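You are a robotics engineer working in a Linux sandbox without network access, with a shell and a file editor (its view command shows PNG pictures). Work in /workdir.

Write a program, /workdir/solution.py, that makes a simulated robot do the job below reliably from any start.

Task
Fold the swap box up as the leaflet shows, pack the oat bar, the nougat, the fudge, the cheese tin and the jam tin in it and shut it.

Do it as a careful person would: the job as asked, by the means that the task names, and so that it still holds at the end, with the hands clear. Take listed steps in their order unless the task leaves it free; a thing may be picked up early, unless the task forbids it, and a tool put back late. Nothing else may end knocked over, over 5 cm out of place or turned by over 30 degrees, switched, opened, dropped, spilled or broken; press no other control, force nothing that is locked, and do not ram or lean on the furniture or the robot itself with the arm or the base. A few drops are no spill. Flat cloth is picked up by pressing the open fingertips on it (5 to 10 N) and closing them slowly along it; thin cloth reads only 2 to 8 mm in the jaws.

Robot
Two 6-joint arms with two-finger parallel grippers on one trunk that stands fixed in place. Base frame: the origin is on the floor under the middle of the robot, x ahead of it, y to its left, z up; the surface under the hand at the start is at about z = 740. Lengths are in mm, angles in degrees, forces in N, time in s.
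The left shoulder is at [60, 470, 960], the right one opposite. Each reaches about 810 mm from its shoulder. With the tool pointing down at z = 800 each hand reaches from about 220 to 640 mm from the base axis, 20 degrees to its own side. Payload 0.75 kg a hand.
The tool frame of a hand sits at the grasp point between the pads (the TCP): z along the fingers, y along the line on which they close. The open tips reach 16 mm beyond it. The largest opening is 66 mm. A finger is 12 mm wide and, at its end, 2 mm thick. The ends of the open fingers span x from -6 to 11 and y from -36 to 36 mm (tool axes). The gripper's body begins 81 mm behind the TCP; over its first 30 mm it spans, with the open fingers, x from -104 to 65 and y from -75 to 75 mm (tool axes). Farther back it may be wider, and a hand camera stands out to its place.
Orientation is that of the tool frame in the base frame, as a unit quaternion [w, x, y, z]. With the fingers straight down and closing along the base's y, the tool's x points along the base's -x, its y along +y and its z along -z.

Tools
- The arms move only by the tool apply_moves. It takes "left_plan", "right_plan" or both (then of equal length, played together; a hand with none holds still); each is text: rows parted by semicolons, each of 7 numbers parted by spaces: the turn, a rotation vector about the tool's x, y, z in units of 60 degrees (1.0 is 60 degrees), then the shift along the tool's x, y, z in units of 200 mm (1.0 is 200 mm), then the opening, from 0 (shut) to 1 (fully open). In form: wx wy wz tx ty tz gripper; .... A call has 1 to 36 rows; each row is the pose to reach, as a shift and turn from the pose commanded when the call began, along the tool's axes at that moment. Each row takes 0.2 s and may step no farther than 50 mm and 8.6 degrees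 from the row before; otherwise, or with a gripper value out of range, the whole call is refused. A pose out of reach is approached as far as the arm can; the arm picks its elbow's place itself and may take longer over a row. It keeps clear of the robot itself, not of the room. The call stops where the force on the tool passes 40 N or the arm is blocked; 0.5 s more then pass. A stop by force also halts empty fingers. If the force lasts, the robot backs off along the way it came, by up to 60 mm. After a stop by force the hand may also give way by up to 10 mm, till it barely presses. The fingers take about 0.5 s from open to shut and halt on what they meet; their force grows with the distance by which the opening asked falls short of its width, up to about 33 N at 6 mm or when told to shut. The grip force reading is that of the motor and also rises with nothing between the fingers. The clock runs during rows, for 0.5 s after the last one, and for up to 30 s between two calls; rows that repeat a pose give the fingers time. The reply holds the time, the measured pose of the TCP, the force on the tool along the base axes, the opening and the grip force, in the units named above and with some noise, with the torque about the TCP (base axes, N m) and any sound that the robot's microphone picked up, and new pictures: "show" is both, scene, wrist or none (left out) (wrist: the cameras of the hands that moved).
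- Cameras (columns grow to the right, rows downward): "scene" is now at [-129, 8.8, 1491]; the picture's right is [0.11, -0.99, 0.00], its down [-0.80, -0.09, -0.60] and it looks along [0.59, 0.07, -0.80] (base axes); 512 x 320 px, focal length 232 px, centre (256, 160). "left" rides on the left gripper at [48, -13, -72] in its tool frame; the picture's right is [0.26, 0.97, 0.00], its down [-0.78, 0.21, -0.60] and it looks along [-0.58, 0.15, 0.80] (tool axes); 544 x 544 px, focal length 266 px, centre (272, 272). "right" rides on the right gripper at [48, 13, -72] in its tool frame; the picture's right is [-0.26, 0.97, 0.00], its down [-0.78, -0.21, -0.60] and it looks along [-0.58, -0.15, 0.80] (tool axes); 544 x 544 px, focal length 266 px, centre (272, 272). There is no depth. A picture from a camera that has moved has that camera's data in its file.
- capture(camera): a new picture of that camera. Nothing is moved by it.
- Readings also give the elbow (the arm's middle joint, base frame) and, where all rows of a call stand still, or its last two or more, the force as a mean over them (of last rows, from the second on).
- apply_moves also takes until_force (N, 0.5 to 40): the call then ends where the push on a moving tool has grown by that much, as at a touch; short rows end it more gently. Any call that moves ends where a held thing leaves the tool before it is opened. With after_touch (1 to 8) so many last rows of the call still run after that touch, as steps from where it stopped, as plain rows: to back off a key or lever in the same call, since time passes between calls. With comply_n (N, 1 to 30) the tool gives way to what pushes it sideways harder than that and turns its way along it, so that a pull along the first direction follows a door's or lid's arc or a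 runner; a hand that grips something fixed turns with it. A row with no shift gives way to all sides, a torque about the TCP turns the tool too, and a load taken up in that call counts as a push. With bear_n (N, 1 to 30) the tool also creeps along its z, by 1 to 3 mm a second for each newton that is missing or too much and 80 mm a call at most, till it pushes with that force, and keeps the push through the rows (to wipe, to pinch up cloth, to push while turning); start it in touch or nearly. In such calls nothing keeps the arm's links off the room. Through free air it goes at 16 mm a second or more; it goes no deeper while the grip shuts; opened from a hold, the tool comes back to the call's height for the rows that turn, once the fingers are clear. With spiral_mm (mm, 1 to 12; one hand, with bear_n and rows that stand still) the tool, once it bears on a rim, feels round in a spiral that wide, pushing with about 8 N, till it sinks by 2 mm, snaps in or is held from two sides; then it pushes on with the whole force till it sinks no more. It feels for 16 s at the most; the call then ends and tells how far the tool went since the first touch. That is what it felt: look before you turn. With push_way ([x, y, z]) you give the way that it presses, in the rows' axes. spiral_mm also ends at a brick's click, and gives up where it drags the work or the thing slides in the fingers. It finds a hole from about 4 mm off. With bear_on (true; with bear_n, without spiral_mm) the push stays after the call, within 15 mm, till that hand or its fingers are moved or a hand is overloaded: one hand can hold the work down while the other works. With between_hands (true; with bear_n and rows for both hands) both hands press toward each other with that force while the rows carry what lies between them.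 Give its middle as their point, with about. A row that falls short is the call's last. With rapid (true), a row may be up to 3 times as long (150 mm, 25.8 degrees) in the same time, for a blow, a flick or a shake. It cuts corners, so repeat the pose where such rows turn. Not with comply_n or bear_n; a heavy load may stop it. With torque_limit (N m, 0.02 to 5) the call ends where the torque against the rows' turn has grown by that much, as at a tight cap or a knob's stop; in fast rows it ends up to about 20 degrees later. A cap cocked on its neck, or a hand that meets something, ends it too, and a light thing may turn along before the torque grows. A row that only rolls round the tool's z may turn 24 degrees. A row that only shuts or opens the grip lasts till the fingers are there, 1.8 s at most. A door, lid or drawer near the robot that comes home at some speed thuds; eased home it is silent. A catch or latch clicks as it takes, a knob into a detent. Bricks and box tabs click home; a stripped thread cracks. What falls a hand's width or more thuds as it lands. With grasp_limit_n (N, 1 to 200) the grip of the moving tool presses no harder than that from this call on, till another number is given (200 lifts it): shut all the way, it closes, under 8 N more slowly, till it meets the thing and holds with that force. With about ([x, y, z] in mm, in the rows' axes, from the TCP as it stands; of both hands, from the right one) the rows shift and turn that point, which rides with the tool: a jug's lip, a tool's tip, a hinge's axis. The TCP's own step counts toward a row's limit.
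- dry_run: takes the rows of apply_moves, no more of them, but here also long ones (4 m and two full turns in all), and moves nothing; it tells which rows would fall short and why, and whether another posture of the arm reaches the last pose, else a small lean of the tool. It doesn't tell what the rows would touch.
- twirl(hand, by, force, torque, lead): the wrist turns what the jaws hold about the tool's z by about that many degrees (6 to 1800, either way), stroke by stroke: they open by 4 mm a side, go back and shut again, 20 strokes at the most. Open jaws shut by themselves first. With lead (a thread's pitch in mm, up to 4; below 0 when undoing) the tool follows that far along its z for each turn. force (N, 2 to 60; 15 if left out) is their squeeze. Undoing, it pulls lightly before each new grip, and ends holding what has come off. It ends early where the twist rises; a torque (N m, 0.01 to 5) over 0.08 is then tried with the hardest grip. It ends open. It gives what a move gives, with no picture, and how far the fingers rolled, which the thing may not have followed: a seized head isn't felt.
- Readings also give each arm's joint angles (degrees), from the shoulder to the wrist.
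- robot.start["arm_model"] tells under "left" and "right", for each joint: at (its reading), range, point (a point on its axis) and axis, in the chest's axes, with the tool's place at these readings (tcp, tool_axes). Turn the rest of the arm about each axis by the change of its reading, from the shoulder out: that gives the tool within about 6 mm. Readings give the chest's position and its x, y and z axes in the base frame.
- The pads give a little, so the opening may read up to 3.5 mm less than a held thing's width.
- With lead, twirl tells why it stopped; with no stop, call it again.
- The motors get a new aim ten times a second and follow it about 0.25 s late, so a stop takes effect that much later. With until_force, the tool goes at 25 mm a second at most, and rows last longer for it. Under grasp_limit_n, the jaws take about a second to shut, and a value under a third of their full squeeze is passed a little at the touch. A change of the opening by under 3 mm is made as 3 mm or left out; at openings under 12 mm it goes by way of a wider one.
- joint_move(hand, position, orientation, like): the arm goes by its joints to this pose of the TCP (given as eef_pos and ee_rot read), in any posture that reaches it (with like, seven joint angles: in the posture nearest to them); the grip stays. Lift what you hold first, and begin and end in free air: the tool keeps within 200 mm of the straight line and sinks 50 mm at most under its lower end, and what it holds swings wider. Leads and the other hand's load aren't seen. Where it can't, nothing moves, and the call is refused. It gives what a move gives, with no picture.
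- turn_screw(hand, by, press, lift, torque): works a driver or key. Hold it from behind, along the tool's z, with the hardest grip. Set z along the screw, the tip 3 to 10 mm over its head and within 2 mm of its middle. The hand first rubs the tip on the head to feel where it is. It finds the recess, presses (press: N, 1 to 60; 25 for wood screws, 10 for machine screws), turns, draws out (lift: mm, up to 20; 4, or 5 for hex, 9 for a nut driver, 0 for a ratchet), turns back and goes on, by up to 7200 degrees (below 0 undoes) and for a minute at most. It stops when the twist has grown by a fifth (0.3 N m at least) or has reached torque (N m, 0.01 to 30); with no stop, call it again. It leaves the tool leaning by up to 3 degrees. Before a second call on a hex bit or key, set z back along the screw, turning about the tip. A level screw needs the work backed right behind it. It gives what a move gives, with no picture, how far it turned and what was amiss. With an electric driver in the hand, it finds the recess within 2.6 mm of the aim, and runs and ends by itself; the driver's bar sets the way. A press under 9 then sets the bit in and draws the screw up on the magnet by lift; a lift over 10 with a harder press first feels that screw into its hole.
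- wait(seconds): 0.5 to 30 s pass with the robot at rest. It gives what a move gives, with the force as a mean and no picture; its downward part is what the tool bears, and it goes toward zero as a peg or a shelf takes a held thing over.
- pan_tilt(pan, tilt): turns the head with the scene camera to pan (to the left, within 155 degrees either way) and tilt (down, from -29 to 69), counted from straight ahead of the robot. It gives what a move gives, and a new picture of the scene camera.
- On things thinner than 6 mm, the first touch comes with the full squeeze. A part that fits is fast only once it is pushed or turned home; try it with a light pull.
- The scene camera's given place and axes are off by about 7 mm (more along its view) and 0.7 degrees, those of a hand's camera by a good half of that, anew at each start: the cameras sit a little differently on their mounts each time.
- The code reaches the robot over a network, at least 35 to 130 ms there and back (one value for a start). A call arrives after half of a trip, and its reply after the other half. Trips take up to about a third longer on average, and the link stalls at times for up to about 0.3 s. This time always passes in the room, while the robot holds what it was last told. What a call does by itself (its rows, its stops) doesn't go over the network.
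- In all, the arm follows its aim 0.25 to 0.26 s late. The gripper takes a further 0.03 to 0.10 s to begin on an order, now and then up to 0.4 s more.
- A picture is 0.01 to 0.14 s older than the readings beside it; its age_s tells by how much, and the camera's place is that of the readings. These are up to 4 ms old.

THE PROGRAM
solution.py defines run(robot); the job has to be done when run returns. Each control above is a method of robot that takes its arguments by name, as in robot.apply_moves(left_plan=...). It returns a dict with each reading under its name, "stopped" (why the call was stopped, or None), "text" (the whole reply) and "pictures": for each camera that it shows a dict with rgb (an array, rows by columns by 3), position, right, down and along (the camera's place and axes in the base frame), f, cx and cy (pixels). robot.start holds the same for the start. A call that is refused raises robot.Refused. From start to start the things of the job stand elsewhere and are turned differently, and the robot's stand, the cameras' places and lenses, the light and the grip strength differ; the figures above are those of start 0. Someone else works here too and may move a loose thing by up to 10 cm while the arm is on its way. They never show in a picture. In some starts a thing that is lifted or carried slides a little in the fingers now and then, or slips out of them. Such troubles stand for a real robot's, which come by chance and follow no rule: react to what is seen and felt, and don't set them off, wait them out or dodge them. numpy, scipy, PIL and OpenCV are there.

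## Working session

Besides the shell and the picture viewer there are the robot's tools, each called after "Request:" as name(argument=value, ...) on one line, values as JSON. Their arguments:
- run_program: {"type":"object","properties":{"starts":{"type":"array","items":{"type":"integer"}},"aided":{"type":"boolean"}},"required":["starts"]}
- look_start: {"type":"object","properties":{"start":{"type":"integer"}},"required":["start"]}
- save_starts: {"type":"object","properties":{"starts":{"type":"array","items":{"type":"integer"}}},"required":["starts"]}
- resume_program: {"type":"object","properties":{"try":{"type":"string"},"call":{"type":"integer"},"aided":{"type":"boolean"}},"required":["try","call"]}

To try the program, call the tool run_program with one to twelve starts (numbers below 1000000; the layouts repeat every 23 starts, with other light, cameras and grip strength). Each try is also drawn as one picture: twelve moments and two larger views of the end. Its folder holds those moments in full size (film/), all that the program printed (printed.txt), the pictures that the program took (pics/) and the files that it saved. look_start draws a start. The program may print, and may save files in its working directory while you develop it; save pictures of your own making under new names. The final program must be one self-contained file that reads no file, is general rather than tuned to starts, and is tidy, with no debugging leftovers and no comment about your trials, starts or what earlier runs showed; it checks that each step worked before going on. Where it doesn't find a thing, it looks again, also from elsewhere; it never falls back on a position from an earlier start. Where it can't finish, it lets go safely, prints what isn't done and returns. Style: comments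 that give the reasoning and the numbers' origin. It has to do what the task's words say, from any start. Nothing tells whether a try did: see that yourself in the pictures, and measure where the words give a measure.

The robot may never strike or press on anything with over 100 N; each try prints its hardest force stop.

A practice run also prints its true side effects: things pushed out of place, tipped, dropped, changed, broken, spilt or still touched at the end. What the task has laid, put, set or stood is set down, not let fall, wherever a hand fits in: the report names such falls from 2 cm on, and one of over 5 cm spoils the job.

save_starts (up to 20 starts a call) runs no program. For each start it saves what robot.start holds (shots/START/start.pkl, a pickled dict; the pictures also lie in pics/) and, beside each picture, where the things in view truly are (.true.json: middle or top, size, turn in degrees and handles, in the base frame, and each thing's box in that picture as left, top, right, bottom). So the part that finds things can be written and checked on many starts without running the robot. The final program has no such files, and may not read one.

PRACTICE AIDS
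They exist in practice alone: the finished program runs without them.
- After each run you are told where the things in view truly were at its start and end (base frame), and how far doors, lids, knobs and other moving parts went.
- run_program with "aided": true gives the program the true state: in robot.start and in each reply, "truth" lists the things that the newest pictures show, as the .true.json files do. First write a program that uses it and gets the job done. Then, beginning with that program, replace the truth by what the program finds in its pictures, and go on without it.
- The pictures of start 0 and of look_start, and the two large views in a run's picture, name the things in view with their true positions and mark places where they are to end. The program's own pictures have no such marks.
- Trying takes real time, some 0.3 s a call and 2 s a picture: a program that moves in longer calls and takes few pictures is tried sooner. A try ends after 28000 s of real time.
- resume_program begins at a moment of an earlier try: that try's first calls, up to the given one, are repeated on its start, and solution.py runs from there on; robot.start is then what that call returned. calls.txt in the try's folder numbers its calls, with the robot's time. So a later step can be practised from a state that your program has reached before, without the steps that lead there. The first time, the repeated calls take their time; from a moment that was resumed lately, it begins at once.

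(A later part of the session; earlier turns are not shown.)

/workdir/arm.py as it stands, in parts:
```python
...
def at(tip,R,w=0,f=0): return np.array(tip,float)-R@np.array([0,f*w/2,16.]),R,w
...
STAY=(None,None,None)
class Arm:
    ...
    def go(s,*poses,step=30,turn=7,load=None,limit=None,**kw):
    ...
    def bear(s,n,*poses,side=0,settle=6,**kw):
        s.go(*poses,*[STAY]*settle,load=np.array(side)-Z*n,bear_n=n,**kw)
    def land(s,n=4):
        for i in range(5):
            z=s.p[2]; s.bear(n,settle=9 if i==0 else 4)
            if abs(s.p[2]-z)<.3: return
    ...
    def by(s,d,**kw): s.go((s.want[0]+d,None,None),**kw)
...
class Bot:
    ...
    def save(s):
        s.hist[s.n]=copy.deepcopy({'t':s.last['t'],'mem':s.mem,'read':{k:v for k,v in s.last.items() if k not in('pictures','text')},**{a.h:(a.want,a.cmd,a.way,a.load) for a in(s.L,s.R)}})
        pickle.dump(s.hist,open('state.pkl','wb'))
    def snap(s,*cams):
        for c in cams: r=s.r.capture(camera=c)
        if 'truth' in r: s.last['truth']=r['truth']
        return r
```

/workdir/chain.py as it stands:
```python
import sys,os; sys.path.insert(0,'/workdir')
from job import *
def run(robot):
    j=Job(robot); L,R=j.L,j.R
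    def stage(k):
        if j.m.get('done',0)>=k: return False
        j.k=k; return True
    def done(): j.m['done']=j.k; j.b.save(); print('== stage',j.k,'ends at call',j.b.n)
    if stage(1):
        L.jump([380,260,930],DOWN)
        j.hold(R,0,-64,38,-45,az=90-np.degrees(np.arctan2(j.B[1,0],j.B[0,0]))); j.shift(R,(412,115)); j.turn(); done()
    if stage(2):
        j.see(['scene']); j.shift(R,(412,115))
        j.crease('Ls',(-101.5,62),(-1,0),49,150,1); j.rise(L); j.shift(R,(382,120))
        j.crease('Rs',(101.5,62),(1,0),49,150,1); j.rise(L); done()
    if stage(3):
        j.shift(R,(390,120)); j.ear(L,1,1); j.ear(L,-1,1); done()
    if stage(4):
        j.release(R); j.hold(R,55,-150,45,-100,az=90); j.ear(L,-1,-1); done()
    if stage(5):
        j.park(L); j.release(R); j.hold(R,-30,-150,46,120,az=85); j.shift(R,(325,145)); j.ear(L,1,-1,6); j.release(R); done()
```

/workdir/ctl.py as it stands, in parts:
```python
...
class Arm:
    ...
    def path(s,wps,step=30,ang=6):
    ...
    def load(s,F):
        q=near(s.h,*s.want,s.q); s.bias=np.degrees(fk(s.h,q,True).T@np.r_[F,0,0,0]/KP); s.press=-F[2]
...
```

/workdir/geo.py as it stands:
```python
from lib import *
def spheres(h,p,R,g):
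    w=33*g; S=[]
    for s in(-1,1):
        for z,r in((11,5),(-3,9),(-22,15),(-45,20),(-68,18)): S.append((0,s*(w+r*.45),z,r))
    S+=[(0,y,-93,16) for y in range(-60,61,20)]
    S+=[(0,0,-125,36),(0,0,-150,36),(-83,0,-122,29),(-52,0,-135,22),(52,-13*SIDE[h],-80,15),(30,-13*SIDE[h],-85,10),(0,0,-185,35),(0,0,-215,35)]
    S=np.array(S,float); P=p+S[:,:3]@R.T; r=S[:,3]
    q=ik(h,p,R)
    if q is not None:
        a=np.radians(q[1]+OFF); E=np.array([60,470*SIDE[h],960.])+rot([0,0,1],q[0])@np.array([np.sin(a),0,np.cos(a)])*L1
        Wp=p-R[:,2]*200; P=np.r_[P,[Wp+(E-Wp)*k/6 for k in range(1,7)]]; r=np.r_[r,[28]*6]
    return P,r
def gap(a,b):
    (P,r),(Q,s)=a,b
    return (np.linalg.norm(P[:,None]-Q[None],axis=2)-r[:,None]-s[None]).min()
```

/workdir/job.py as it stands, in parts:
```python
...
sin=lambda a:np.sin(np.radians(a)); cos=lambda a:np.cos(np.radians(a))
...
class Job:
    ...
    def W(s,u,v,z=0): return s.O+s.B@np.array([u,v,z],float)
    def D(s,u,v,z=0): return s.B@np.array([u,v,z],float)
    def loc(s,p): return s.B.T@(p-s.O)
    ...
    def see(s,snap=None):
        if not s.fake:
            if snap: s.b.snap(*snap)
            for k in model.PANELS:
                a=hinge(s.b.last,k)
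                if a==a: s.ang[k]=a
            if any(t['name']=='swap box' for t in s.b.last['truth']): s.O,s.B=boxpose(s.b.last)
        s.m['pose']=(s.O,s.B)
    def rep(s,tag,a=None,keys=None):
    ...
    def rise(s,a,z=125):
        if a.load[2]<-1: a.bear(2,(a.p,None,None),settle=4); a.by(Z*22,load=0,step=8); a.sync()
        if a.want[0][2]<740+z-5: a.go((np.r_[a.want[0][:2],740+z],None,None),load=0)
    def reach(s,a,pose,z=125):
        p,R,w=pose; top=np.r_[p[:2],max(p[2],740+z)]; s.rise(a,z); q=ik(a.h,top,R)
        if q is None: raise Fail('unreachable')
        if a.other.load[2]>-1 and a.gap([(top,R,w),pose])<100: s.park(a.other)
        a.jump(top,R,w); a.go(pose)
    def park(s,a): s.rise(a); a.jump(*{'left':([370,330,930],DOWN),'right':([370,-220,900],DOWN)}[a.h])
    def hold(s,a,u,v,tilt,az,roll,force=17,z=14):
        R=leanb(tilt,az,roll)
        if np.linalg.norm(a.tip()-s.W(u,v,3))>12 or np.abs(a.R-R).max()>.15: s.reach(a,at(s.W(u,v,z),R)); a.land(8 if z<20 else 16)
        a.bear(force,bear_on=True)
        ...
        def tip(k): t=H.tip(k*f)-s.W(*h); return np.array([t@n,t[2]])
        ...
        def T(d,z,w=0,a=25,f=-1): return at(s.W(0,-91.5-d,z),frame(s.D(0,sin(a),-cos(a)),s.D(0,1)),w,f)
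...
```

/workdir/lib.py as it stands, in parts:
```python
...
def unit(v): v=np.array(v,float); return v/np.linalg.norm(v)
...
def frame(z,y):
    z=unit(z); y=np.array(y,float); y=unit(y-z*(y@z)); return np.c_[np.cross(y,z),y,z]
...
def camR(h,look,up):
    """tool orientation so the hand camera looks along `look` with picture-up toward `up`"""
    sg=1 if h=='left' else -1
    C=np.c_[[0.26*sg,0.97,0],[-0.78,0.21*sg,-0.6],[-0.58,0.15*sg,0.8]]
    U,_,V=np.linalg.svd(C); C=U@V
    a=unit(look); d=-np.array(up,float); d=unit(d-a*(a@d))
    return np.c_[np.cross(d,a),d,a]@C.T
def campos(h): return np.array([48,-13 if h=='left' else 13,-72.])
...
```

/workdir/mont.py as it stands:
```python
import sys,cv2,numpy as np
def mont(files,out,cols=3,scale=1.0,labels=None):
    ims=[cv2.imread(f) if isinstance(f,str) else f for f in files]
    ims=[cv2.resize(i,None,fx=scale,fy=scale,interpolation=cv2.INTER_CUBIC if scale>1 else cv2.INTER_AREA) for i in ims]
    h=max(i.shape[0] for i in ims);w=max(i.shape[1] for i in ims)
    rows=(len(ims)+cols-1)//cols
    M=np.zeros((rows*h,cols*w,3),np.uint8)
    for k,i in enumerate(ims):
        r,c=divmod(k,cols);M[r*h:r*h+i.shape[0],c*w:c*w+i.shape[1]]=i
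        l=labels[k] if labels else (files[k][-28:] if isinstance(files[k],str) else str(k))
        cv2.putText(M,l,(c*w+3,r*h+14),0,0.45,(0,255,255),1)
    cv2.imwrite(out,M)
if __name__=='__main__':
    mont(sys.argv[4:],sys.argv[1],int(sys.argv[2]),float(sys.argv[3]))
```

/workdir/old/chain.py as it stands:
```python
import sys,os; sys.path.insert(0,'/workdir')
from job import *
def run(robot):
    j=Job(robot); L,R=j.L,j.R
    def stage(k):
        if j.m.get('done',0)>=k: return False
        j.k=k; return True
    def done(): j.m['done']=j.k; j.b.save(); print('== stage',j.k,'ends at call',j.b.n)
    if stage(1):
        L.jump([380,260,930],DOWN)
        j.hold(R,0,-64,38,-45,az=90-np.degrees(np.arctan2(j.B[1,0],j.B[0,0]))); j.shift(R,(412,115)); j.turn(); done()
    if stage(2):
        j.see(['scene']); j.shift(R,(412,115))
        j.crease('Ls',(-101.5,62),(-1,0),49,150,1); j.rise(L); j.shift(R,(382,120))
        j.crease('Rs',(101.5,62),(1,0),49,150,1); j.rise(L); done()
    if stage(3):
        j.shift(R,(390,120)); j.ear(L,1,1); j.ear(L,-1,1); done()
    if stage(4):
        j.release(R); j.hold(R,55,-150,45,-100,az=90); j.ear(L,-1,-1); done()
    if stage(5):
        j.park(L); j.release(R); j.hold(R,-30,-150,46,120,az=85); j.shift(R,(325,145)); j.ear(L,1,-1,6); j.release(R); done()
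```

View /tmp/m.png

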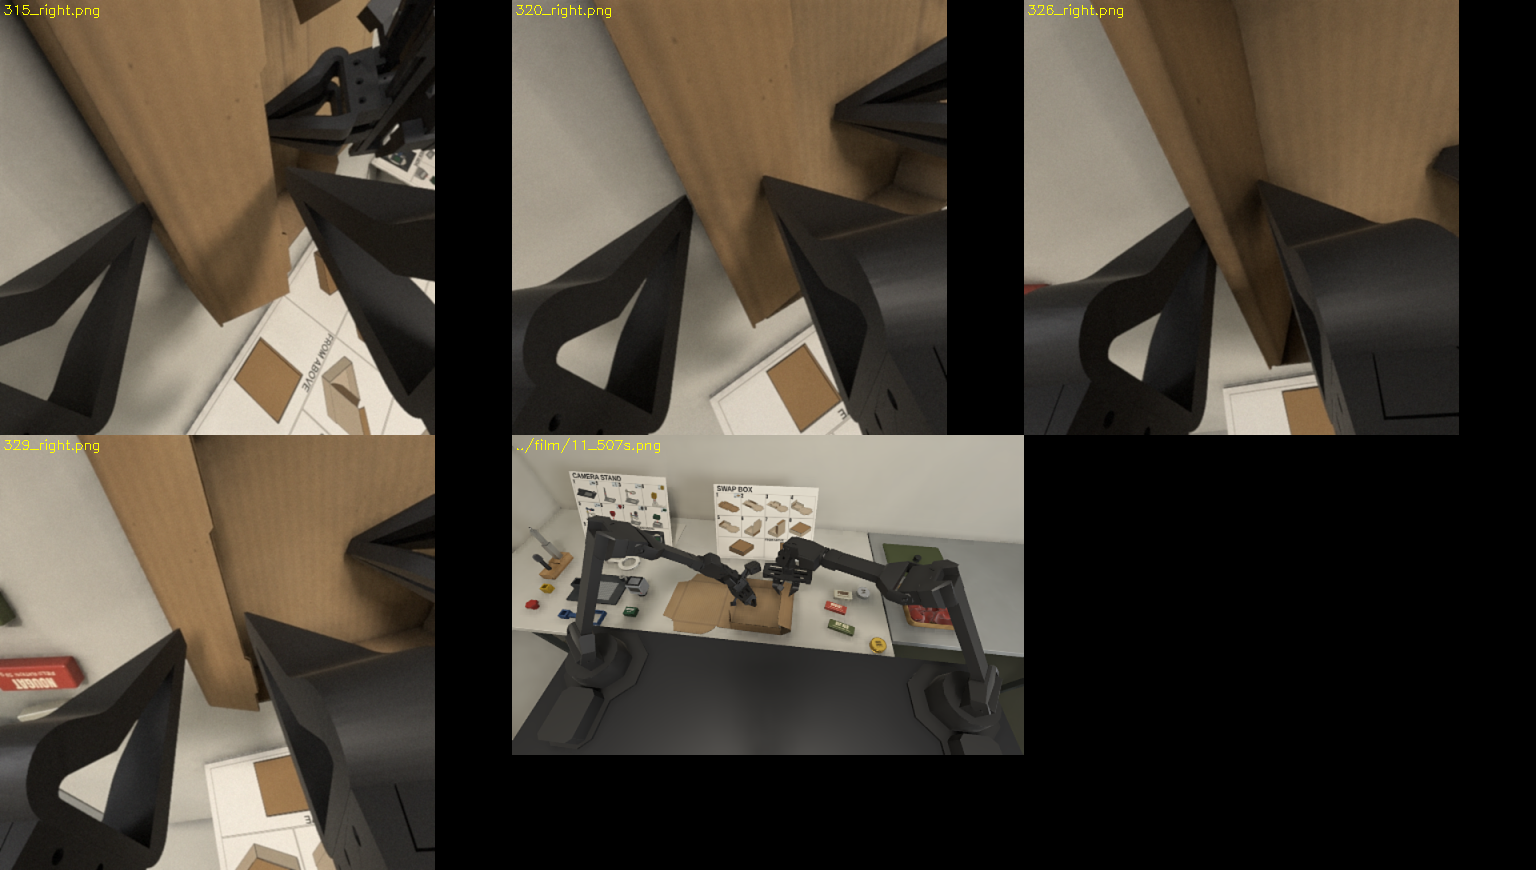

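```bash
cd /workdir && tail -22 runs/047_start0/calls.txt | cut -c1-110; cp solution.py chain.py
cat > solution.py <<'E'
import sys,os; sys.path.insert(0,'/workdir')
from job import *
def run(robot):
    s=Job(robot); L,H=s.L,s.R; s.see()
    def P(z,a=0,v=-88,w=0): return at(s.W(0,v,z),frame(s.D(0,sin(a),-cos(a)),s.D(0,1)),w)
    K=['fw','wt','iw']
    H.go(P(14,0,-82,26),P(5,0,-82,26),load=0); s.rep(f'low {s.loc(H.tip())}',H,K)
    H.go(P(5,0,-84),STAY,STAY,STAY,limit=200); s.rep(f'sq {s.loc(H.tip())}',H,K)
    H.go(P(5,8,-87),STAY); s.rep(f'tilt {s.loc(H.tip())}',H,K)
    H.go(P(5,-5,-88),STAY); s.rep(f'tilt {s.loc(H.tip())}',H,K)
    H.go(P(5,0,-88),STAY); s.rep(f'tilt {s.loc(H.tip())}',H,K)
    H.go(P(5,0,-85,30),STAY,STAY); s.rep('open',H,K)
    H.go(P(70,0,-85,30)); s.b.snap('right'); s.rep('up',H,K)
E
echo /workdir/runs/047_start0 > resume.txt; python3 -c "
import pickle; st=pickle.load(open('runs/047_start0/state.pkl','rb')); print([(k,st[k]['t']) for k in (261,272,273,274)])"
```

```text
262 480.2 s apply_moves
263 482.0 s apply_moves
264 483.6 s apply_moves
265 484.4 s apply_moves
266 485.4 s apply_moves
267 488.4 s apply_moves
268 488.4 s capture
269 490.6 s apply_moves
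270 491.4 s apply_moves
271 492.2 s apply_moves
272 492.9 s apply_moves
273 493.0 s capture
274 494.4 s apply_moves
275 496.1 s apply_moves
276 497.2 s apply_moves
277 498.9 s apply_moves
278 501.0 s apply_moves
279 501.0 s capture
280 503.6 s apply_moves
281 506.5 s apply_moves
282 506.6 s capture
283 507.3 s apply_moves
[(261, 482.0), (272, 497.2), (273, 498.9), (274, 501.0)]
```

Request:
resume_program(try="047_start0", call=277, aided=true)

```text
start 0: the program ran to its end; ended at 508 s after 8 calls; force stops 0; side effects: swap box is still touched; picture: runs/048_start0/film.png
truly, at the start (base frame, mm): swap box middle [438.0, 59.0, 741.0], turned 7.0 degrees; oat bar middle [308.0, -228.0, 749.0], turned -107.0 degrees; swap box inside top [438.0, 61.0, 743.0], turned 7.0 degrees; nougat middle [391.0, -214.0, 749.0], turned -106.0 degrees; fudge middle [455.0, -247.0, 748.0], turned -93.0 degrees; cheese tin middle [252.0, -349.0, 749.0], turned -81.0 degrees; jam tin middle [475.0, -328.0, 749.0], turned -88.0 degrees; swap box left side middle [313.0, 44.0, 741.0], turned to 0.0 degrees (shut 90.0, open 0.0); swap box left front ear middle [327.0, -73.0, 741.0], turned to -0.0 degrees (shut 90.0, open 0.0); swap box front wall middle [452.0, -56.0, 741.0], turned to -0.0 degrees (shut 90.0, open 0.0); swap box wall top middle [455.0, -84.0, 741.0], turned to -0.0 degrees (shut 90.0, open 0.0); swap box left back ear middle [299.0, 159.0, 741.0], turned to 0.0 degrees (shut 90.0, open 0.0); swap box inner wall middle [459.0, -111.0, 741.0], turned to 0.0 degrees (shut 90.0, open 0.0); swap box back wall middle [424.0, 175.0, 741.0], turned to -0.0 degrees (shut 90.0, open 0.0); swap box right side middle [563.0, 74.0, 741.0],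 turned to 0.0 degrees (shut 90.0, open 0.0); swap box right front ear middle [577.0, -42.0, 741.0], turned to -0.0 degrees (shut 90.0, open 0.0)
truly, at the end (base frame, mm): swap box middle [361.0, 76.0, 741.0], turned -2.0 degrees; oat bar middle [308.0, -228.0, 749.0], turned -107.0 degrees; swap box inside top [361.0, 78.0, 743.0], turned -2.0 degrees; nougat middle [391.0, -214.0, 749.0], turned -106.0 degrees; fudge middle [455.0, -247.0, 748.0], turned -93.0 degrees; cheese tin middle [252.0, -349.0, 749.0], turned -81.0 degrees; jam tin middle [475.0, -328.0, 749.0], turned -88.0 degrees; swap box wall top middle [358.0, -12.0, 792.0], turned to 69.6 degrees (shut 90.0, open 0.0); swap box inner wall middle [358.0, -8.0, 769.0], turned to 108.7 degrees (shut 90.0, open 0.0); swap box front wall middle [358.0, -16.0, 766.0], turned to 89.8 degrees (shut 90.0, open 0.0); swap box right front ear middle [430.0, -15.0, 766.0], turned to 89.6 degrees (shut 90.0, open 0.0); swap box back wall middle [365.0, 192.0, 741.0], turned to 0.1 degrees (shut 90.0, open 0.0); swap box right side middle [462.0, 73.0, 766.0], turned to 90.1 degrees (shut 90.0, open 0.0); swap box right back ear middle [439.0, 168.0, 766.0], turned to 77.5 degrees (shut 90.0, open 0.0); swap box left side middle [260.0, 79.0, 766.0], turned to 90.1 degrees (shut 90.0, open 0.0); swap box lid middle [368.0, 303.0, 742.0], turned to -0.1 degrees (shut 90.0, open 0.0)
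truly, parts that move: swap box left side turns from 90 (shut) to 0 (open) degrees: 0 at the start, 0 to 92.2 on the way, 90.1 at the end; swap box left front ear turns from 90 (shut) to 0 (open) degrees: -0 at the start, -41 to 147.7 on the way, 89.6 at the end; swap box front wall turns from 90 (shut) to 0 (open) degrees: -0 at the start, -2.3 to 90.4 on the way, 89.8 at the end; swap box wall top turns from 90 (shut) to 0 (open) degrees: -0 at the start, -0 to 123.5 on the way, 69.6 at the end; swap box left back ear turns from 90 (shut) to 0 (open) degrees: 0 at the start, -40.8 to 139.8 on the way, 73.5 at the end; swap box inner wall turns from 90 (shut) to 0 (open) degrees: 0 at the start, -0.1 to 109.5 on the way, 108.7 at the end; swap box back wall turns from 90 (shut) to 0 (open) degrees: -0 at the start, -1.7 to 0.2 on the way, 0.1 at the end; swap box right side turns from 90 (shut) to 0 (open) degrees: 0 at the start, 0 to 91 on the way, 90.1 at the end
#274 low [  1.7 -79.5  10.3] e[2 2 5] F[-10 -16  11] w26 box 361,76,-2 Rfe=90 fw=89 wt=98 iw=61
#275 sq [  1.9 -80.8  10.1] e[2 3 5] F[ 5 10  0] w21 box 361,76,-2 fw=89 wt=88 iw=74
#276 tilt [  0.8 -85.   10.4] e[1 2 5] F[1 2 0] w13 box 361,76,-2 fw=89 wt=71 iw=104
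#277 tilt [  2.1 -86.8  10. ] e[2 1 5] F[ -9 -15  12] w9 box 361,76,-2 fw=90 wt=71 iw=110
#278 tilt [  2.1 -87.3   9.5] e[2 1 4] F[4 7 1] w8 box 361,76,-2 fw=90 wt=71 iw=109
#279 open e[3 3 0] F[ -7 -12   2] w30 box 361,76,-2 fw=90 wt=70 iw=109
#280 up e[3 1 5] F[ 2  0 -5] w30 box 361,76,-2 fw=90 wt=70 iw=109
```

```bash
cd /workdir && tail -3 runs/048_start0/calls.txt | cut -c1-110
cat > solution.py <<'E'
import sys,os; sys.path.insert(0,'/workdir')
from job import *
def run(robot):
    s=Job(robot); L,H=s.L,s.R; s.see()
    K=['fw','wt','iw']
    R=frame(-Z,s.D(1,0))
    if abs(ik('right',s.W(0,-87,90),R)[5])>120: R=frame(-Z,s.D(-1,0))
    s.reach(H,at(s.W(0,-87,64),R,20))
    H.land(); s.rep(f'land {s.loc(H.tip())}',H,K)
    for n in (8,14,20,26):
        H.bear(n); s.rep(f'{n} {s.loc(H.tip())}',H,K)
    s.rise(H); s.rep('up',H,K); s.b.snap('right')
E
echo /workdir/runs/048_start0 > resume.txt
```

```text
283 507.1 s apply_moves
284 508.3 s apply_moves
285 508.4 s capture
```

Request:
resume_program(try="048_start0", call=284, aided=true)

```text
start 0: the program ran to its end; ended at 529 s after 13 calls; force stops 0; side effects: swap box is still touched; picture: runs/049_start0/film.png
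truly, at the start (base frame, mm): swap box middle [438.0, 59.0, 741.0], turned 7.0 degrees; oat bar middle [308.0, -228.0, 749.0], turned -107.0 degrees; swap box inside top [438.0, 61.0, 743.0], turned 7.0 degrees; nougat middle [391.0, -214.0, 749.0], turned -106.0 degrees; fudge middle [455.0, -247.0, 748.0], turned -93.0 degrees; cheese tin middle [252.0, -349.0, 749.0], turned -81.0 degrees; jam tin middle [475.0, -328.0, 749.0], turned -88.0 degrees; swap box left side middle [313.0, 44.0, 741.0], turned to 0.0 degrees (shut 90.0, open 0.0); swap box left front ear middle [327.0, -73.0, 741.0], turned to -0.0 degrees (shut 90.0, open 0.0); swap box front wall middle [452.0, -56.0, 741.0], turned to -0.0 degrees (shut 90.0, open 0.0); swap box wall top middle [455.0, -84.0, 741.0], turned to -0.0 degrees (shut 90.0, open 0.0); swap box left back ear middle [299.0, 159.0, 741.0], turned to 0.0 degrees (shut 90.0, open 0.0); swap box inner wall middle [459.0, -111.0, 741.0], turned to 0.0 degrees (shut 90.0, open 0.0); swap box back wall middle [424.0, 175.0, 741.0], turned to -0.0 degrees (shut 90.0, open 0.0); swap box right side middle [563.0, 74.0, 741.0], turned to 0.0 degrees (shut 90.0, open 0.0); swap box right front ear middle [577.0, -42.0, 741.0], turned to -0.0 degrees (shut 90.0, open 0.0)
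truly, at the end (base frame, mm): swap box middle [361.0, 76.0, 741.0], turned -2.0 degrees; oat bar middle [308.0, -228.0, 749.0], turned -107.0 degrees; swap box inside top [361.0, 78.0, 743.0], turned -2.0 degrees; nougat middle [391.0, -214.0, 749.0], turned -106.0 degrees; fudge middle [455.0, -247.0, 748.0], turned -93.0 degrees; cheese tin middle [252.0, -349.0, 749.0], turned -81.0 degrees; jam tin middle [475.0, -328.0, 749.0], turned -88.0 degrees; swap box wall top middle [358.0, -12.0, 792.0], turned to 69.8 degrees (shut 90.0, open 0.0); swap box back wall middle [365.0, 192.0, 741.0], turned to 0.1 degrees (shut 90.0, open 0.0); swap box right side middle [463.0, 73.0, 766.0], turned to 90.1 degrees (shut 90.0, open 0.0); swap box inner wall middle [359.0, -8.0, 769.0], turned to 108.1 degrees (shut 90.0, open 0.0); swap box right back ear middle [439.0, 168.0, 766.0], turned to 77.5 degrees (shut 90.0, open 0.0); swap box front wall middle [358.0, -15.0, 766.0], turned to 89.7 degrees (shut 90.0, open 0.0); swap box left side middle [260.0, 79.0, 766.0], turned to 90.1 degrees (shut 90.0, open 0.0); swap box lid middle [368.0, 303.0, 742.0], turned to -0.1 degrees (shut 90.0, open 0.0); swap box right lid wing middle [484.0, 303.0, 742.0], turned to 0.2 degrees (shut 90.0, open 0.0)
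truly, parts that move: swap box left side turns from 90 (shut) to 0 (open) degrees: 0 at the start, 0 to 90.2 on the way, 90.1 at the end; swap box left front ear turns from 90 (shut) to 0 (open) degrees: -0 at the start, -0 to -0 on the way, -0 at the end; swap box front wall turns from 90 (shut) to 0 (open) degrees: -0 at the start, -0 to 90.5 on the way, 89.7 at the end; swap box wall top turns from 90 (shut) to 0 (open) degrees: -0 at the start, -0 to 97.6 on the way, 69.8 at the end; swap box left back ear turns from 90 (shut) to 0 (open) degrees: 0 at the start, 0 to 0 on the way, 0 at the end; swap box inner wall turns from 90 (shut) to 0 (open) degrees: 0 at the start, 0 to 109.5 on the way, 108.1 at the end; swap box back wall turns from 90 (shut) to 0 (open) degrees: -0 at the start, -0 to 0.1 on the way, 0.1 at the end; swap box right side turns from 90 (shut) to 0 (open) degrees: 0 at the start, 0 to 90.2 on the way, 90.1 at the end
#285 land [ -0.5 -90.7  53.2] e[-1 -4  0] F[-2 -1  7] w20 box 361,76,-2 fw=90 wt=70 iw=108
#286 8 [ -0.5 -90.7  53.3] e[-1 -4  0] F[-6 -9 10] w20 box 361,76,-2 fw=90 wt=70 iw=108
#287 14 [ -0.5 -90.6  53.1] e[-1 -4  0] F[-2 -2 18] w20 box 361,76,-2 fw=90 wt=70 iw=108
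#288 20 [ -0.4 -90.6  53.1] e[ 0 -4  0] F[ -7 -11  20] w20 box 361,76,-2 fw=90 wt=70 iw=108
#289 26 [ -0.3 -89.8  52.8] e[ 0 -3  0] F[-1  0 28] w20 box 361,76,-2 fw=90 wt=69 iw=109
#292 up e[-1 -3  0] F[ 0  2 -5] w20 box 361,76,-2 fw=90 wt=70 iw=108
```

```bash
cd /workdir && tail -3 runs/049_start0/calls.txt | cut -c1-110
cat > solution.py <<'E'
import sys,os; sys.path.insert(0,'/workdir')
from job import *
def run(robot):
    s=Job(robot); L,H=s.L,s.R; s.see()
    s.park(H); s.rise(L)
    look=unit(s.D(0.0,-.75,-.66)); 
    R=camR('left',look,Z)
    c=s.W(-10,-84,3)-look*125
    p=c-R@campos('left'); print(p,ik('left',p,R), s.loc(p+R@[0,0,16]))
    s.reach(L,(p,R,66)); s.b.snap('left','scene')
E
echo /workdir/runs/049_start0 > resume.txt; python3 - <<'E'
import sys; sys.path.insert(0,'/workdir')
from job import *
look=unit([0,-.75,-.66]); R=camR('left',look,Z); c=np.array([351,-8,743])-look*125; p=c-R@campos('left'); print(p,ik('left',p,R),p+R@[0,0,16],R)
E
```

```text
295 527.5 s apply_moves
296 528.5 s apply_moves
297 528.5 s capture
[350.6  18.1 770.2] [ -40.9   57.8  102.8 -127.9   73.    -0.3] [350.6   2.1 768.9] [[-0.3 -1.  -0. ]
 [-0.1  0.  -1. ]
 [ 1.  -0.3 -0.1]]
```

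```bash
cd /workdir && cat > solution.py <<'E'
import sys,os; sys.path.insert(0,'/workdir')
from job import *
def run(robot):
    s=Job(robot); L,H=s.L,s.R; s.see()
    s.park(H); s.rise(L)
    R=frame(-Z,s.D(1,0)); print(R, ik('left',s.W(0,-50,30),R))
    s.reach(L,(s.W(0,-50,30),R,66)); s.b.snap('left','scene')
E
python3 -c "
from job import *
R=frame(-Z,[1,0,0]); print(R, ik('left',[361,26,770],R))"
```

```text
[[ 0.  1. -0.]
 [ 1.  0. -0.]
 [ 0.  0. -1.]] [-55.9  50.2  66.7   0.   63.1  34.1]
```

Request:
resume_program(try="049_start0", call=296, aided=true)

```text
start 0: the program ran to its end; ended at 541 s after 9 calls; force stops 0; side effects: none; picture: runs/050_start0/film.png
truly, at the start (base frame, mm): swap box middle [438.0, 59.0, 741.0], turned 7.0 degrees; oat bar middle [308.0, -228.0, 749.0], turned -107.0 degrees; swap box inside top [438.0, 61.0, 743.0], turned 7.0 degrees; nougat middle [391.0, -214.0, 749.0], turned -106.0 degrees; fudge middle [455.0, -247.0, 748.0], turned -93.0 degrees; cheese tin middle [252.0, -349.0, 749.0], turned -81.0 degrees; jam tin middle [475.0, -328.0, 749.0], turned -88.0 degrees; swap box left side middle [313.0, 44.0, 741.0], turned to 0.0 degrees (shut 90.0, open 0.0); swap box left front ear middle [327.0, -73.0, 741.0], turned to -0.0 degrees (shut 90.0, open 0.0); swap box front wall middle [452.0, -56.0, 741.0], turned to -0.0 degrees (shut 90.0, open 0.0); swap box wall top middle [455.0, -84.0, 741.0], turned to -0.0 degrees (shut 90.0, open 0.0); swap box left back ear middle [299.0, 159.0, 741.0], turned to 0.0 degrees (shut 90.0, open 0.0); swap box inner wall middle [459.0, -111.0, 741.0], turned to 0.0 degrees (shut 90.0, open 0.0); swap box back wall middle [424.0, 175.0, 741.0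], turned to -0.0 degrees (shut 90.0, open 0.0); swap box right side middle [563.0, 74.0, 741.0], turned to 0.0 degrees (shut 90.0, open 0.0); swap box right front ear middle [577.0, -42.0, 741.0], turned to -0.0 degrees (shut 90.0, open 0.0)
truly, at the end (base frame, mm): swap box middle [363.0, 75.0, 741.0], turned -2.0 degrees; oat bar middle [308.0, -228.0, 749.0], turned -107.0 degrees; swap box inside top [363.0, 76.0, 743.0], turned -2.0 degrees; nougat middle [391.0, -214.0, 749.0], turned -106.0 degrees; fudge middle [455.0, -247.0, 748.0], turned -93.0 degrees; cheese tin middle [252.0, -349.0, 749.0], turned -81.0 degrees; jam tin middle [475.0, -328.0, 749.0], turned -88.0 degrees; swap box inner wall middle [360.0, -10.0, 769.0], turned to 107.7 degrees (shut 90.0, open 0.0); swap box front wall middle [360.0, -17.0, 766.0], turned to 89.7 degrees (shut 90.0, open 0.0); swap box wall top middle [360.0, -14.0, 792.0], turned to 70.0 degrees (shut 90.0, open 0.0); swap box left side middle [261.0, 78.0, 766.0], turned to 90.1 degrees (shut 90.0, open 0.0); swap box right side middle [464.0, 72.0, 766.0], turned to 90.1 degrees (shut 90.0, open 0.0); swap box right back ear middle [440.0, 166.0, 766.0], turned to 77.5 degrees (shut 90.0, open 0.0); swap box back wall middle [366.0, 191.0, 741.0], turned to -0.0 degrees (shut 90.0, open 0.0); swap box lid middle [370.0, 302.0, 741.0], turned to 0.0 degrees (shut 90.0, open 0.0); swap box left lid wing middle [254.0, 309.0, 742.0], turned to 0.2 degrees (shut 90.0, open 0.0)
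truly, parts that move: swap box left side turns from 90 (shut) to 0 (open) degrees: 0 at the start, 0 to 90.1 on the way, 90.1 at the end; swap box left front ear turns from 90 (shut) to 0 (open) degrees: -0 at the start, -0 to -0 on the way, -0 at the end; swap box front wall turns from 90 (shut) to 0 (open) degrees: -0 at the start, -0 to 90.5 on the way, 89.7 at the end; swap box wall top turns from 90 (shut) to 0 (open) degrees: -0 at the start, -0 to 70 on the way, 70 at the end; swap box left back ear turns from 90 (shut) to 0 (open) degrees: 0 at the start, 0 to 0 on the way, 0 at the end; swap box inner wall turns from 90 (shut) to 0 (open) degrees: 0 at the start, 0 to 109.2 on the way, 107.7 at the end; swap box back wall turns from 90 (shut) to 0 (open) degrees: -0 at the start, -0 to 0.1 on the way, -0 at the end; swap box right side turns from 90 (shut) to 0 (open) degrees: 0 at the start, 0 to 90.1 on the way, 90.1 at the end
[[ 0.  1. -0.]
 [ 1. -0. -0.]
 [-0.  0. -1.]] [-56.   50.   67.1  -0.   62.9  35.8]
```

```bash
cd /workdir && ls runs/050_start0/pics; python3 mont.py /tmp/m.png 1 1.8 runs/050_start0/pics/*left.png
```

```text
357_left.json
357_left.png
358_scene.json
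358_scene.png
```

View /tmp/m.png

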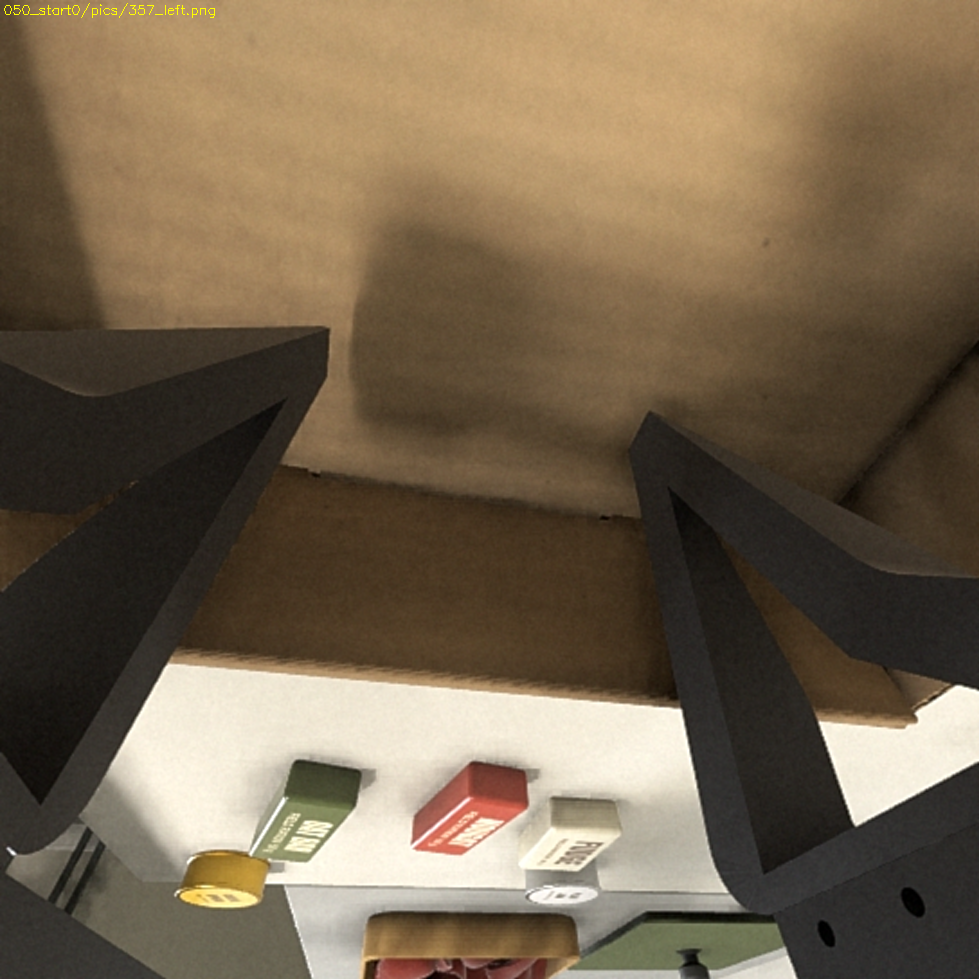

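```bash
cd /workdir && cat > solution.py <<'E'
import sys,os; sys.path.insert(0,'/workdir')
from job import *
def run(robot):
    s=Job(robot); L,H=s.L,s.R; s.see()
    def P(z,a=0,v=-88,w=0): return at(s.W(0,v,z),frame(s.D(0,sin(a),-cos(a)),s.D(0,1)),w)
    def rep(t): s.see(); print(t,s.loc(H.tip()),H.w,[s.ang[k] for k in ('fw','wt','iw')],np.round(s.B.T@H.F),s.O)
    H.go(P(14,0,-82,26),P(5,0,-82,26),load=0); H.land(); H.bear(3); rep('low')
    z=s.loc(H.tip())[2]+1
    H.go(P(z,-6,-84),STAY,STAY,STAY,limit=200,load=0); rep('sq')
    for a in (6,-10,6,-10,10,-12,0):
        H.go(P(z,a,-87),STAY); rep(a)
    H.go(P(z,0,-85,30),STAY,STAY); rep('open')
    H.go(P(70,0,-85,30)); rep('up')
E
echo /workdir/runs/047_start0 > resume.txt
```

```text
(no output)
```

Request:
resume_program(try="047_start0", call=277, aided=true)

```text
start 0: the program ran to its end; ended at 520 s after 14 calls; force stops 0; side effects: swap box is still touched; picture: runs/051_start0/film.png
truly, at the start (base frame, mm): swap box middle [438.0, 59.0, 741.0], turned 7.0 degrees; oat bar middle [308.0, -228.0, 749.0], turned -107.0 degrees; swap box inside top [438.0, 61.0, 743.0], turned 7.0 degrees; nougat middle [391.0, -214.0, 749.0], turned -106.0 degrees; fudge middle [455.0, -247.0, 748.0], turned -93.0 degrees; cheese tin middle [252.0, -349.0, 749.0], turned -81.0 degrees; jam tin middle [475.0, -328.0, 749.0], turned -88.0 degrees; swap box left side middle [313.0, 44.0, 741.0], turned to 0.0 degrees (shut 90.0, open 0.0); swap box left front ear middle [327.0, -73.0, 741.0], turned to -0.0 degrees (shut 90.0, open 0.0); swap box front wall middle [452.0, -56.0, 741.0], turned to -0.0 degrees (shut 90.0, open 0.0); swap box wall top middle [455.0, -84.0, 741.0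], turned to -0.0 degrees (shut 90.0, open 0.0); swap box left back ear middle [299.0, 159.0, 741.0], turned to 0.0 degrees (shut 90.0, open 0.0); swap box inner wall middle [459.0, -111.0, 741.0], turned to 0.0 degrees (shut 90.0, open 0.0); swap box back wall middle [424.0, 175.0, 741.0], turned to -0.0 degrees (shut 90.0, open 0.0); swap box right side middle [563.0, 74.0, 741.0], turned to 0.0 degrees (shut 90.0, open 0.0); swap box right front ear middle [577.0, -42.0, 741.0], turned to -0.0 degrees (shut 90.0, open 0.0)
truly, at the end (base frame, mm): swap box middle [364.0, 77.0, 741.0], turned 0.0 degrees; oat bar middle [308.0, -228.0, 749.0], turned -107.0 degrees; swap box inside top [364.0, 79.0, 743.0], turned 0.0 degrees; nougat middle [391.0, -214.0, 749.0], turned -106.0 degrees; fudge middle [455.0, -247.0, 748.0], turned -93.0 degrees; cheese tin middle [252.0, -349.0, 749.0], turned -81.0 degrees; jam tin middle [475.0, -328.0, 749.0], turned -88.0 degrees; swap box wall top middle [363.0, -11.0, 791.0], turned to 88.1 degrees (shut 90.0, open 0.0); swap box inner wall middle [363.0, -7.0, 767.0], turned to 91.0 degrees (shut 90.0, open 0.0); swap box front wall middle [363.0, -15.0, 766.0], turned to 89.4 degrees (shut 90.0, open 0.0); swap box back wall middle [364.0, 194.0, 741.0], turned to 0.1 degrees (shut 90.0, open 0.0); swap box right side middle [465.0, 77.0, 766.0], turned to 90.2 degrees (shut 90.0, open 0.0); swap box right back ear middle [439.0, 171.0, 766.0], turned to 77.5 degrees (shut 90.0, open 0.0); swap box left side middle [262.0, 78.0, 766.0], turned to 90.2 degrees (shut 90.0, open 0.0); swap box lid middle [365.0, 305.0, 742.0], turned to -0.1 degrees (shut 90.0, open 0.0); swap box right lid wing middle [481.0, 307.0, 742.0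], turned to 0.2 degrees (shut 90.0, open 0.0)
truly, parts that move: swap box left side turns from 90 (shut) to 0 (open) degrees: 0 at the start, 0 to 90.2 on the way, 90.2 at the end; swap box left front ear turns from 90 (shut) to 0 (open) degrees: -0 at the start, -0 to -0 on the way, -0 at the end; swap box front wall turns from 90 (shut) to 0 (open) degrees: -0 at the start, -0 to 90.6 on the way, 89.4 at the end; swap box wall top turns from 90 (shut) to 0 (open) degrees: -0 at the start, -0 to 97.7 on the way, 88.1 at the end; swap box left back ear turns from 90 (shut) to 0 (open) degrees: 0 at the start, 0 to 0 on the way, 0 at the end; swap box inner wall turns from 90 (shut) to 0 (open) degrees: 0 at the start, 0 to 108.9 on the way, 91 at the end; swap box back wall turns from 90 (shut) to 0 (open) degrees: -0 at the start, -0 to 0.8 on the way, 0.1 at the end; swap box right side turns from 90 (shut) to 0 (open) degrees: 0 at the start, 0 to 90.3 on the way, 90.2 at the end
low [  1.4 -79.3   9.8] 25.2 [88.8, 97.5, 61.3] [-5. -8.  6.] [360.8  75.6 740. ]
sq [  1.9 -81.   11.1] 22.3 [88.9, 87.6, 75.4] [ -8. -14.   2.] [360.8  75.6 740. ]
6 [  1.3 -86.1  11.9] 10.1 [89.8, 69.6, 108.9] [ 5.  9. -3.] [360.8  75.6 740. ]
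  ! 280 heard: click, click
-10 [  2.4 -87.8  11.6] 10.1 [90.5, 82.6, 98.0] [-11. -22.   4.] [361.6  76.4 740. ]
6 [  1.5 -86.8  10.4] 9.4 [89.5, 82.5, 98.0] [ 7. 11. -4.] [361.6  76.4 740. ]
-10 [  2.6 -88.1  10.2] 10.1 [90.5, 85.5, 95.1] [-12. -22.   3.] [362.8  77.2 740. ]
10 [  0.7 -85.8   9.8] 11.9 [89.3, 84.6, 94.6] [11. 17. -6.] [362.8  76.8 740. ]
-12 [  2.5 -88.4  11.2] 11.2 [90.6, 88.0, 92.6] [-12. -23.   3.] [363.4  76.6 740. ]
0 [  1.8 -87.5   9.3] 8.3 [89.5, 88.2, 92.4] [ 8. 13. -6.] [363.6  77.4 740. ]
open [  4.8 -82.7  11.1] 30.2 [89.4, 88.1, 91.0] [ -6. -11.   2.] [363.6  77.4 740. ]
up [  3.5 -84.9  72.7] 30.2 [89.4, 88.1, 91.0] [ 1.  2. -5.] [363.6  77.4 740. ]
```

```bash
cd /workdir
cat >> job.py <<'E'
    def lidframe(s,bw=None,lid=None):
        bw=s.ang.get('bw',0) if bw is None else bw; lid=s.ang.get('lid',0) if lid is None else lid; S=bw+lid
        return s.W(0,91.5+49.2*cos(bw),1.5+49.2*sin(bw)),s.D(0,cos(S),sin(S)),s.D(0,-sin(S),cos(S))
    def wall(s,z,a=0,v=-88,w=0): return at(s.W(0,v,z),frame(s.D(0,sin(a),-cos(a)),s.D(0,1)),w)
    def fork(s,p,e,w=66,f=-1):
        """left hand at elevation e; finger f (-1: the one behind the lid) at p"""
        return at(p,frame(-s.D(0,cos(e),sin(e)),s.D(0,sin(e),-cos(e))),w,-f)
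    def back(s,top=125):
        L,R=s.L,s.R; s.see(); O=s.O
        s.reach(R,s.wall(20,w=36)); R.go(s.wall(20),STAY,STAY,limit=200)
        def tipped(a):
            p,M,w=s.wall(20); Q=rot(s.D(1,0),a); c=s.W(0,-93,0); return c+Q@(p-c),Q@M,0
        R.go(*[tipped(a) for a in (5,10,15,20)])
        print([(t['name'],t['centre']) for t in s.b.last['truth'] if 'flap' in t['name'] or t['name']=='swap box'])
        p=s.W(0,300,98); s.reach(L,s.fork(p+s.D(0,cos(35),sin(35))*60,35)); L.go(s.fork(p,35)); s.b.snap('scene')
        R.go(*[tipped(a) for a in (15,10,5,0)],load=-Z*8); s.rep('untipped',R)
        def P(S):
            h,t,n=s.lidframe(min(S,90),max(S-90,0)); return s.fork(h+t*183-n*2,min(S+8,85))
        L.go(*[P(S) for S in np.arange(30,top+1,5)]); s.rep('raised',L); s.b.snap('scene')
        L.go(*[P(S) for S in np.arange(top-10,44,-10)]); L.by(-L.want[1][:,2]*60)
        R.go((None,None,36),STAY,STAY,load=0); s.rise(R)
        if s.fake: s.ang.update(bw=44,lid=10)
        s.rep('back')
    def wing(s,su,goal=130):
        H=s.L; name={-1:'Lw',1:'Rw'}[su]; s.see(); h,t,n=s.lidframe(); U=s.D(su,0); h=h+U*96
        def P(e,w=0,a=152,r=26): return at(h+t*a+(U*cos(e)+n*sin(e))*r,frame(-t,U*sin(e)-n*cos(e)),w)
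        e0=s.ang.get(name,0)
        s.reach(H,P(e0,66,205)); H.go(P(e0,66),P(e0),STAY,STAY,step=15,limit=200)
        H.go(*[P(e) for e in np.linspace(e0,goal,18)[1:]],turn=8.2); s.rep('twist',H); s.b.snap('scene')
        H.go(*[P(e) for e in np.linspace(goal,70,8)[1:]],P(70,30),STAY,P(70,30,235),turn=8.2); s.rep('let go',H)
        h,t,n=s.lidframe(); h=h+U*96
        def Q(u,d,w,a=146): return at(h+t*a+U*u+n*d,frame(-t,-n),w)
        H.go(Q(45,-3,66,215),Q(45,-3,66),turn=8.2)
        H.go(Q(20,-3,66),Q(-28,-3,66),step=8,load=-U*4); s.rep('pushed',H)
        H.go(Q(-28,6,0),STAY,STAY,STAY,STAY,load=0); s.rep('squeezed',H); s.b.snap('left')
        H.go(Q(-28,-3,66),STAY,Q(35,-3,66),Q(35,-3,66,230),step=15)
        if s.fake: s.ang[name]=88
        s.rep(name)
    def flap(s,goal=120):
        H=s.L; s.see(); b0,l0=s.ang.get('bw',0),s.ang.get('lid',0)
        def P(e,bw,lid,w=0,r=14):
            h,t,n=s.lidframe(bw,lid); return s.fork(h+t*172.3+(t*cos(e)+n*sin(e))*r,bw+lid+e,w,0)
        e0=s.ang.get('flap',0)
        s.reach(H,P(e0,b0,l0,66,70)); H.go(P(e0,b0,l0,66),P(e0,b0,l0),STAY,STAY,step=15,limit=200)
        path=[P(e0+(goal-e0)*k,b0+(35-b0)*k,l0*(1-k)) for k in np.linspace(0,1,17)]
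        H.go(*path[1:],turn=8.2); s.rep('flapmax',H); s.b.snap('scene')
        H.go(*path[-2:8:-1],P(60,b0,l0),P(60,b0,l0,40),STAY,P(60,b0,l0,40,75),turn=8.2)
        if s.fake: s.ang['flap']=60
        s.rep('flap')
E
cat > solution.py <<'E'
import sys,os; sys.path.insert(0,'/workdir')
from job import *
def run(robot):
    j=Job(robot); L,R=j.L,j.R
    if j.fake: j.O=np.array([364,77,740.]); j.B=np.eye(3); j.ang.update(Ls=90,Rs=90,Lfe=90,Rfe=90,Lbe=75,Rbe=75,fw=90,wt=90,iw=90)
    H3=(R,0,20,35,60,0)
    def s12(): j.park(L); j.back()
    def s13(): j.hold(*H3,force=20,z=14); j.wing(1)
    def s14(): j.hold(*H3,force=20); j.wing(-1)
    def s15(): j.flap()
    for k,f in enumerate([s12,s13,s14,s15],12):
        if j.m.get('done',0)>=k: continue
        f()
        j.m['done']=k; j.b.save(); print('==',k,'@',j.b.n)
E
python3 fake.py 0; tail -2 runs/051_start0/calls.txt; echo /workdir/runs/051_start0 11 > resume.txt
```

```text
290 519.2 s apply_moves
291 520.5 s apply_moves
```

```bash
cd /workdir && python3 fake.py 0 2>&1 | tail; cat resume.txt
```

```text
/workdir/runs/051_start0 11
```

```bash
cd /workdir && python3 fake.py 0; echo rc $?; wc fake.py job.py solution.py; tail -8 fake.py | cut -c1-200
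```

```text
rc 1
   55   228  3221 fake.py
  226   838 14206 job.py
   14    43   584 solution.py
  295  1109 18011 total
    def wait(s,seconds): return s.rep({})
    def pan_tilt(s,**kw): return s.rep({})
if __name__=='__main__':
    import runpy,builtins
    os.makedirs('/tmp/fk',exist_ok=True); os.chdir('/tmp/fk')
    pr=print
    if 'v' not in sys.argv: builtins.print=lambda *a,**k: pr(*a,**k) if a and ('WARN' in str(a[0]) or 'FAIL' in str(a[0]) or '==' in str(a[0])) else None
    f=Fake(int(sys.argv[1]) if len(sys.argv)>1 else 0); runpy.run_path('/workdir/solution.py')['run'](f); pr('calls',f.n,'t',f.t); pickle.dump(f.log,open('/tmp/fk/log.pkl','wb'))
```

```bash
cd /workdir && sed -i "s/pr(\*a,\*\*k) if a and (/pr(*a,**k) if k or a and (/" fake.py && python3 fake.py 0 2>&1 | tail -12
```

```text
    f()
    ~^^
  File "/workdir/solution.py", line 7, in s12
    def s12(): j.park(L); j.back()
                          ~~~~~~^^
  File "/workdir/job.py", line 196, in back
    L.go(*[P(S) for S in np.arange(30,top+1,5)]); s.rep('raised',L); s.b.snap('scene')
    ~~~~^^^^^^^^^^^^^^^^^^^^^^^^^^^^^^^^^^^^^^^^
  File "/workdir/arm.py", line 45, in go
    if s.gap(path)<min(0,s.gap([s.want])-2): raise Fail('hands')
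                                             ^^^^^^^^^^^^^^^^^^^
arm.Fail: hands
```

```bash
cd /workdir && python3 - <<'E'
s=open('job.py').read()
s=s.replace("load=-Z*8); s.rep('untipped',R)\n","load=-Z*8); s.rep('untipped',R)\n        R.go((None,None,36),STAY,STAY,load=0); s.hold(R,0,-10,38,75,-70)\n")
s=s.replace("        R.go((None,None,36),STAY,STAY,load=0); s.rise(R)\n","")
open('job.py','w').write(s)
s=open('solution.py').read()
s=s.replace("H3=(R,0,20,35,60,0)","H3=(R,0,-10,38,75,-70)")
open('solution.py','w').write(s)
E
python3 fake.py 0 2>&1 | tail -22
```

```text
== 12 @ 19
== 13 @ 36
== 14 @ 53
== 15 @ 58
calls 58 t 116.00000000000084
```

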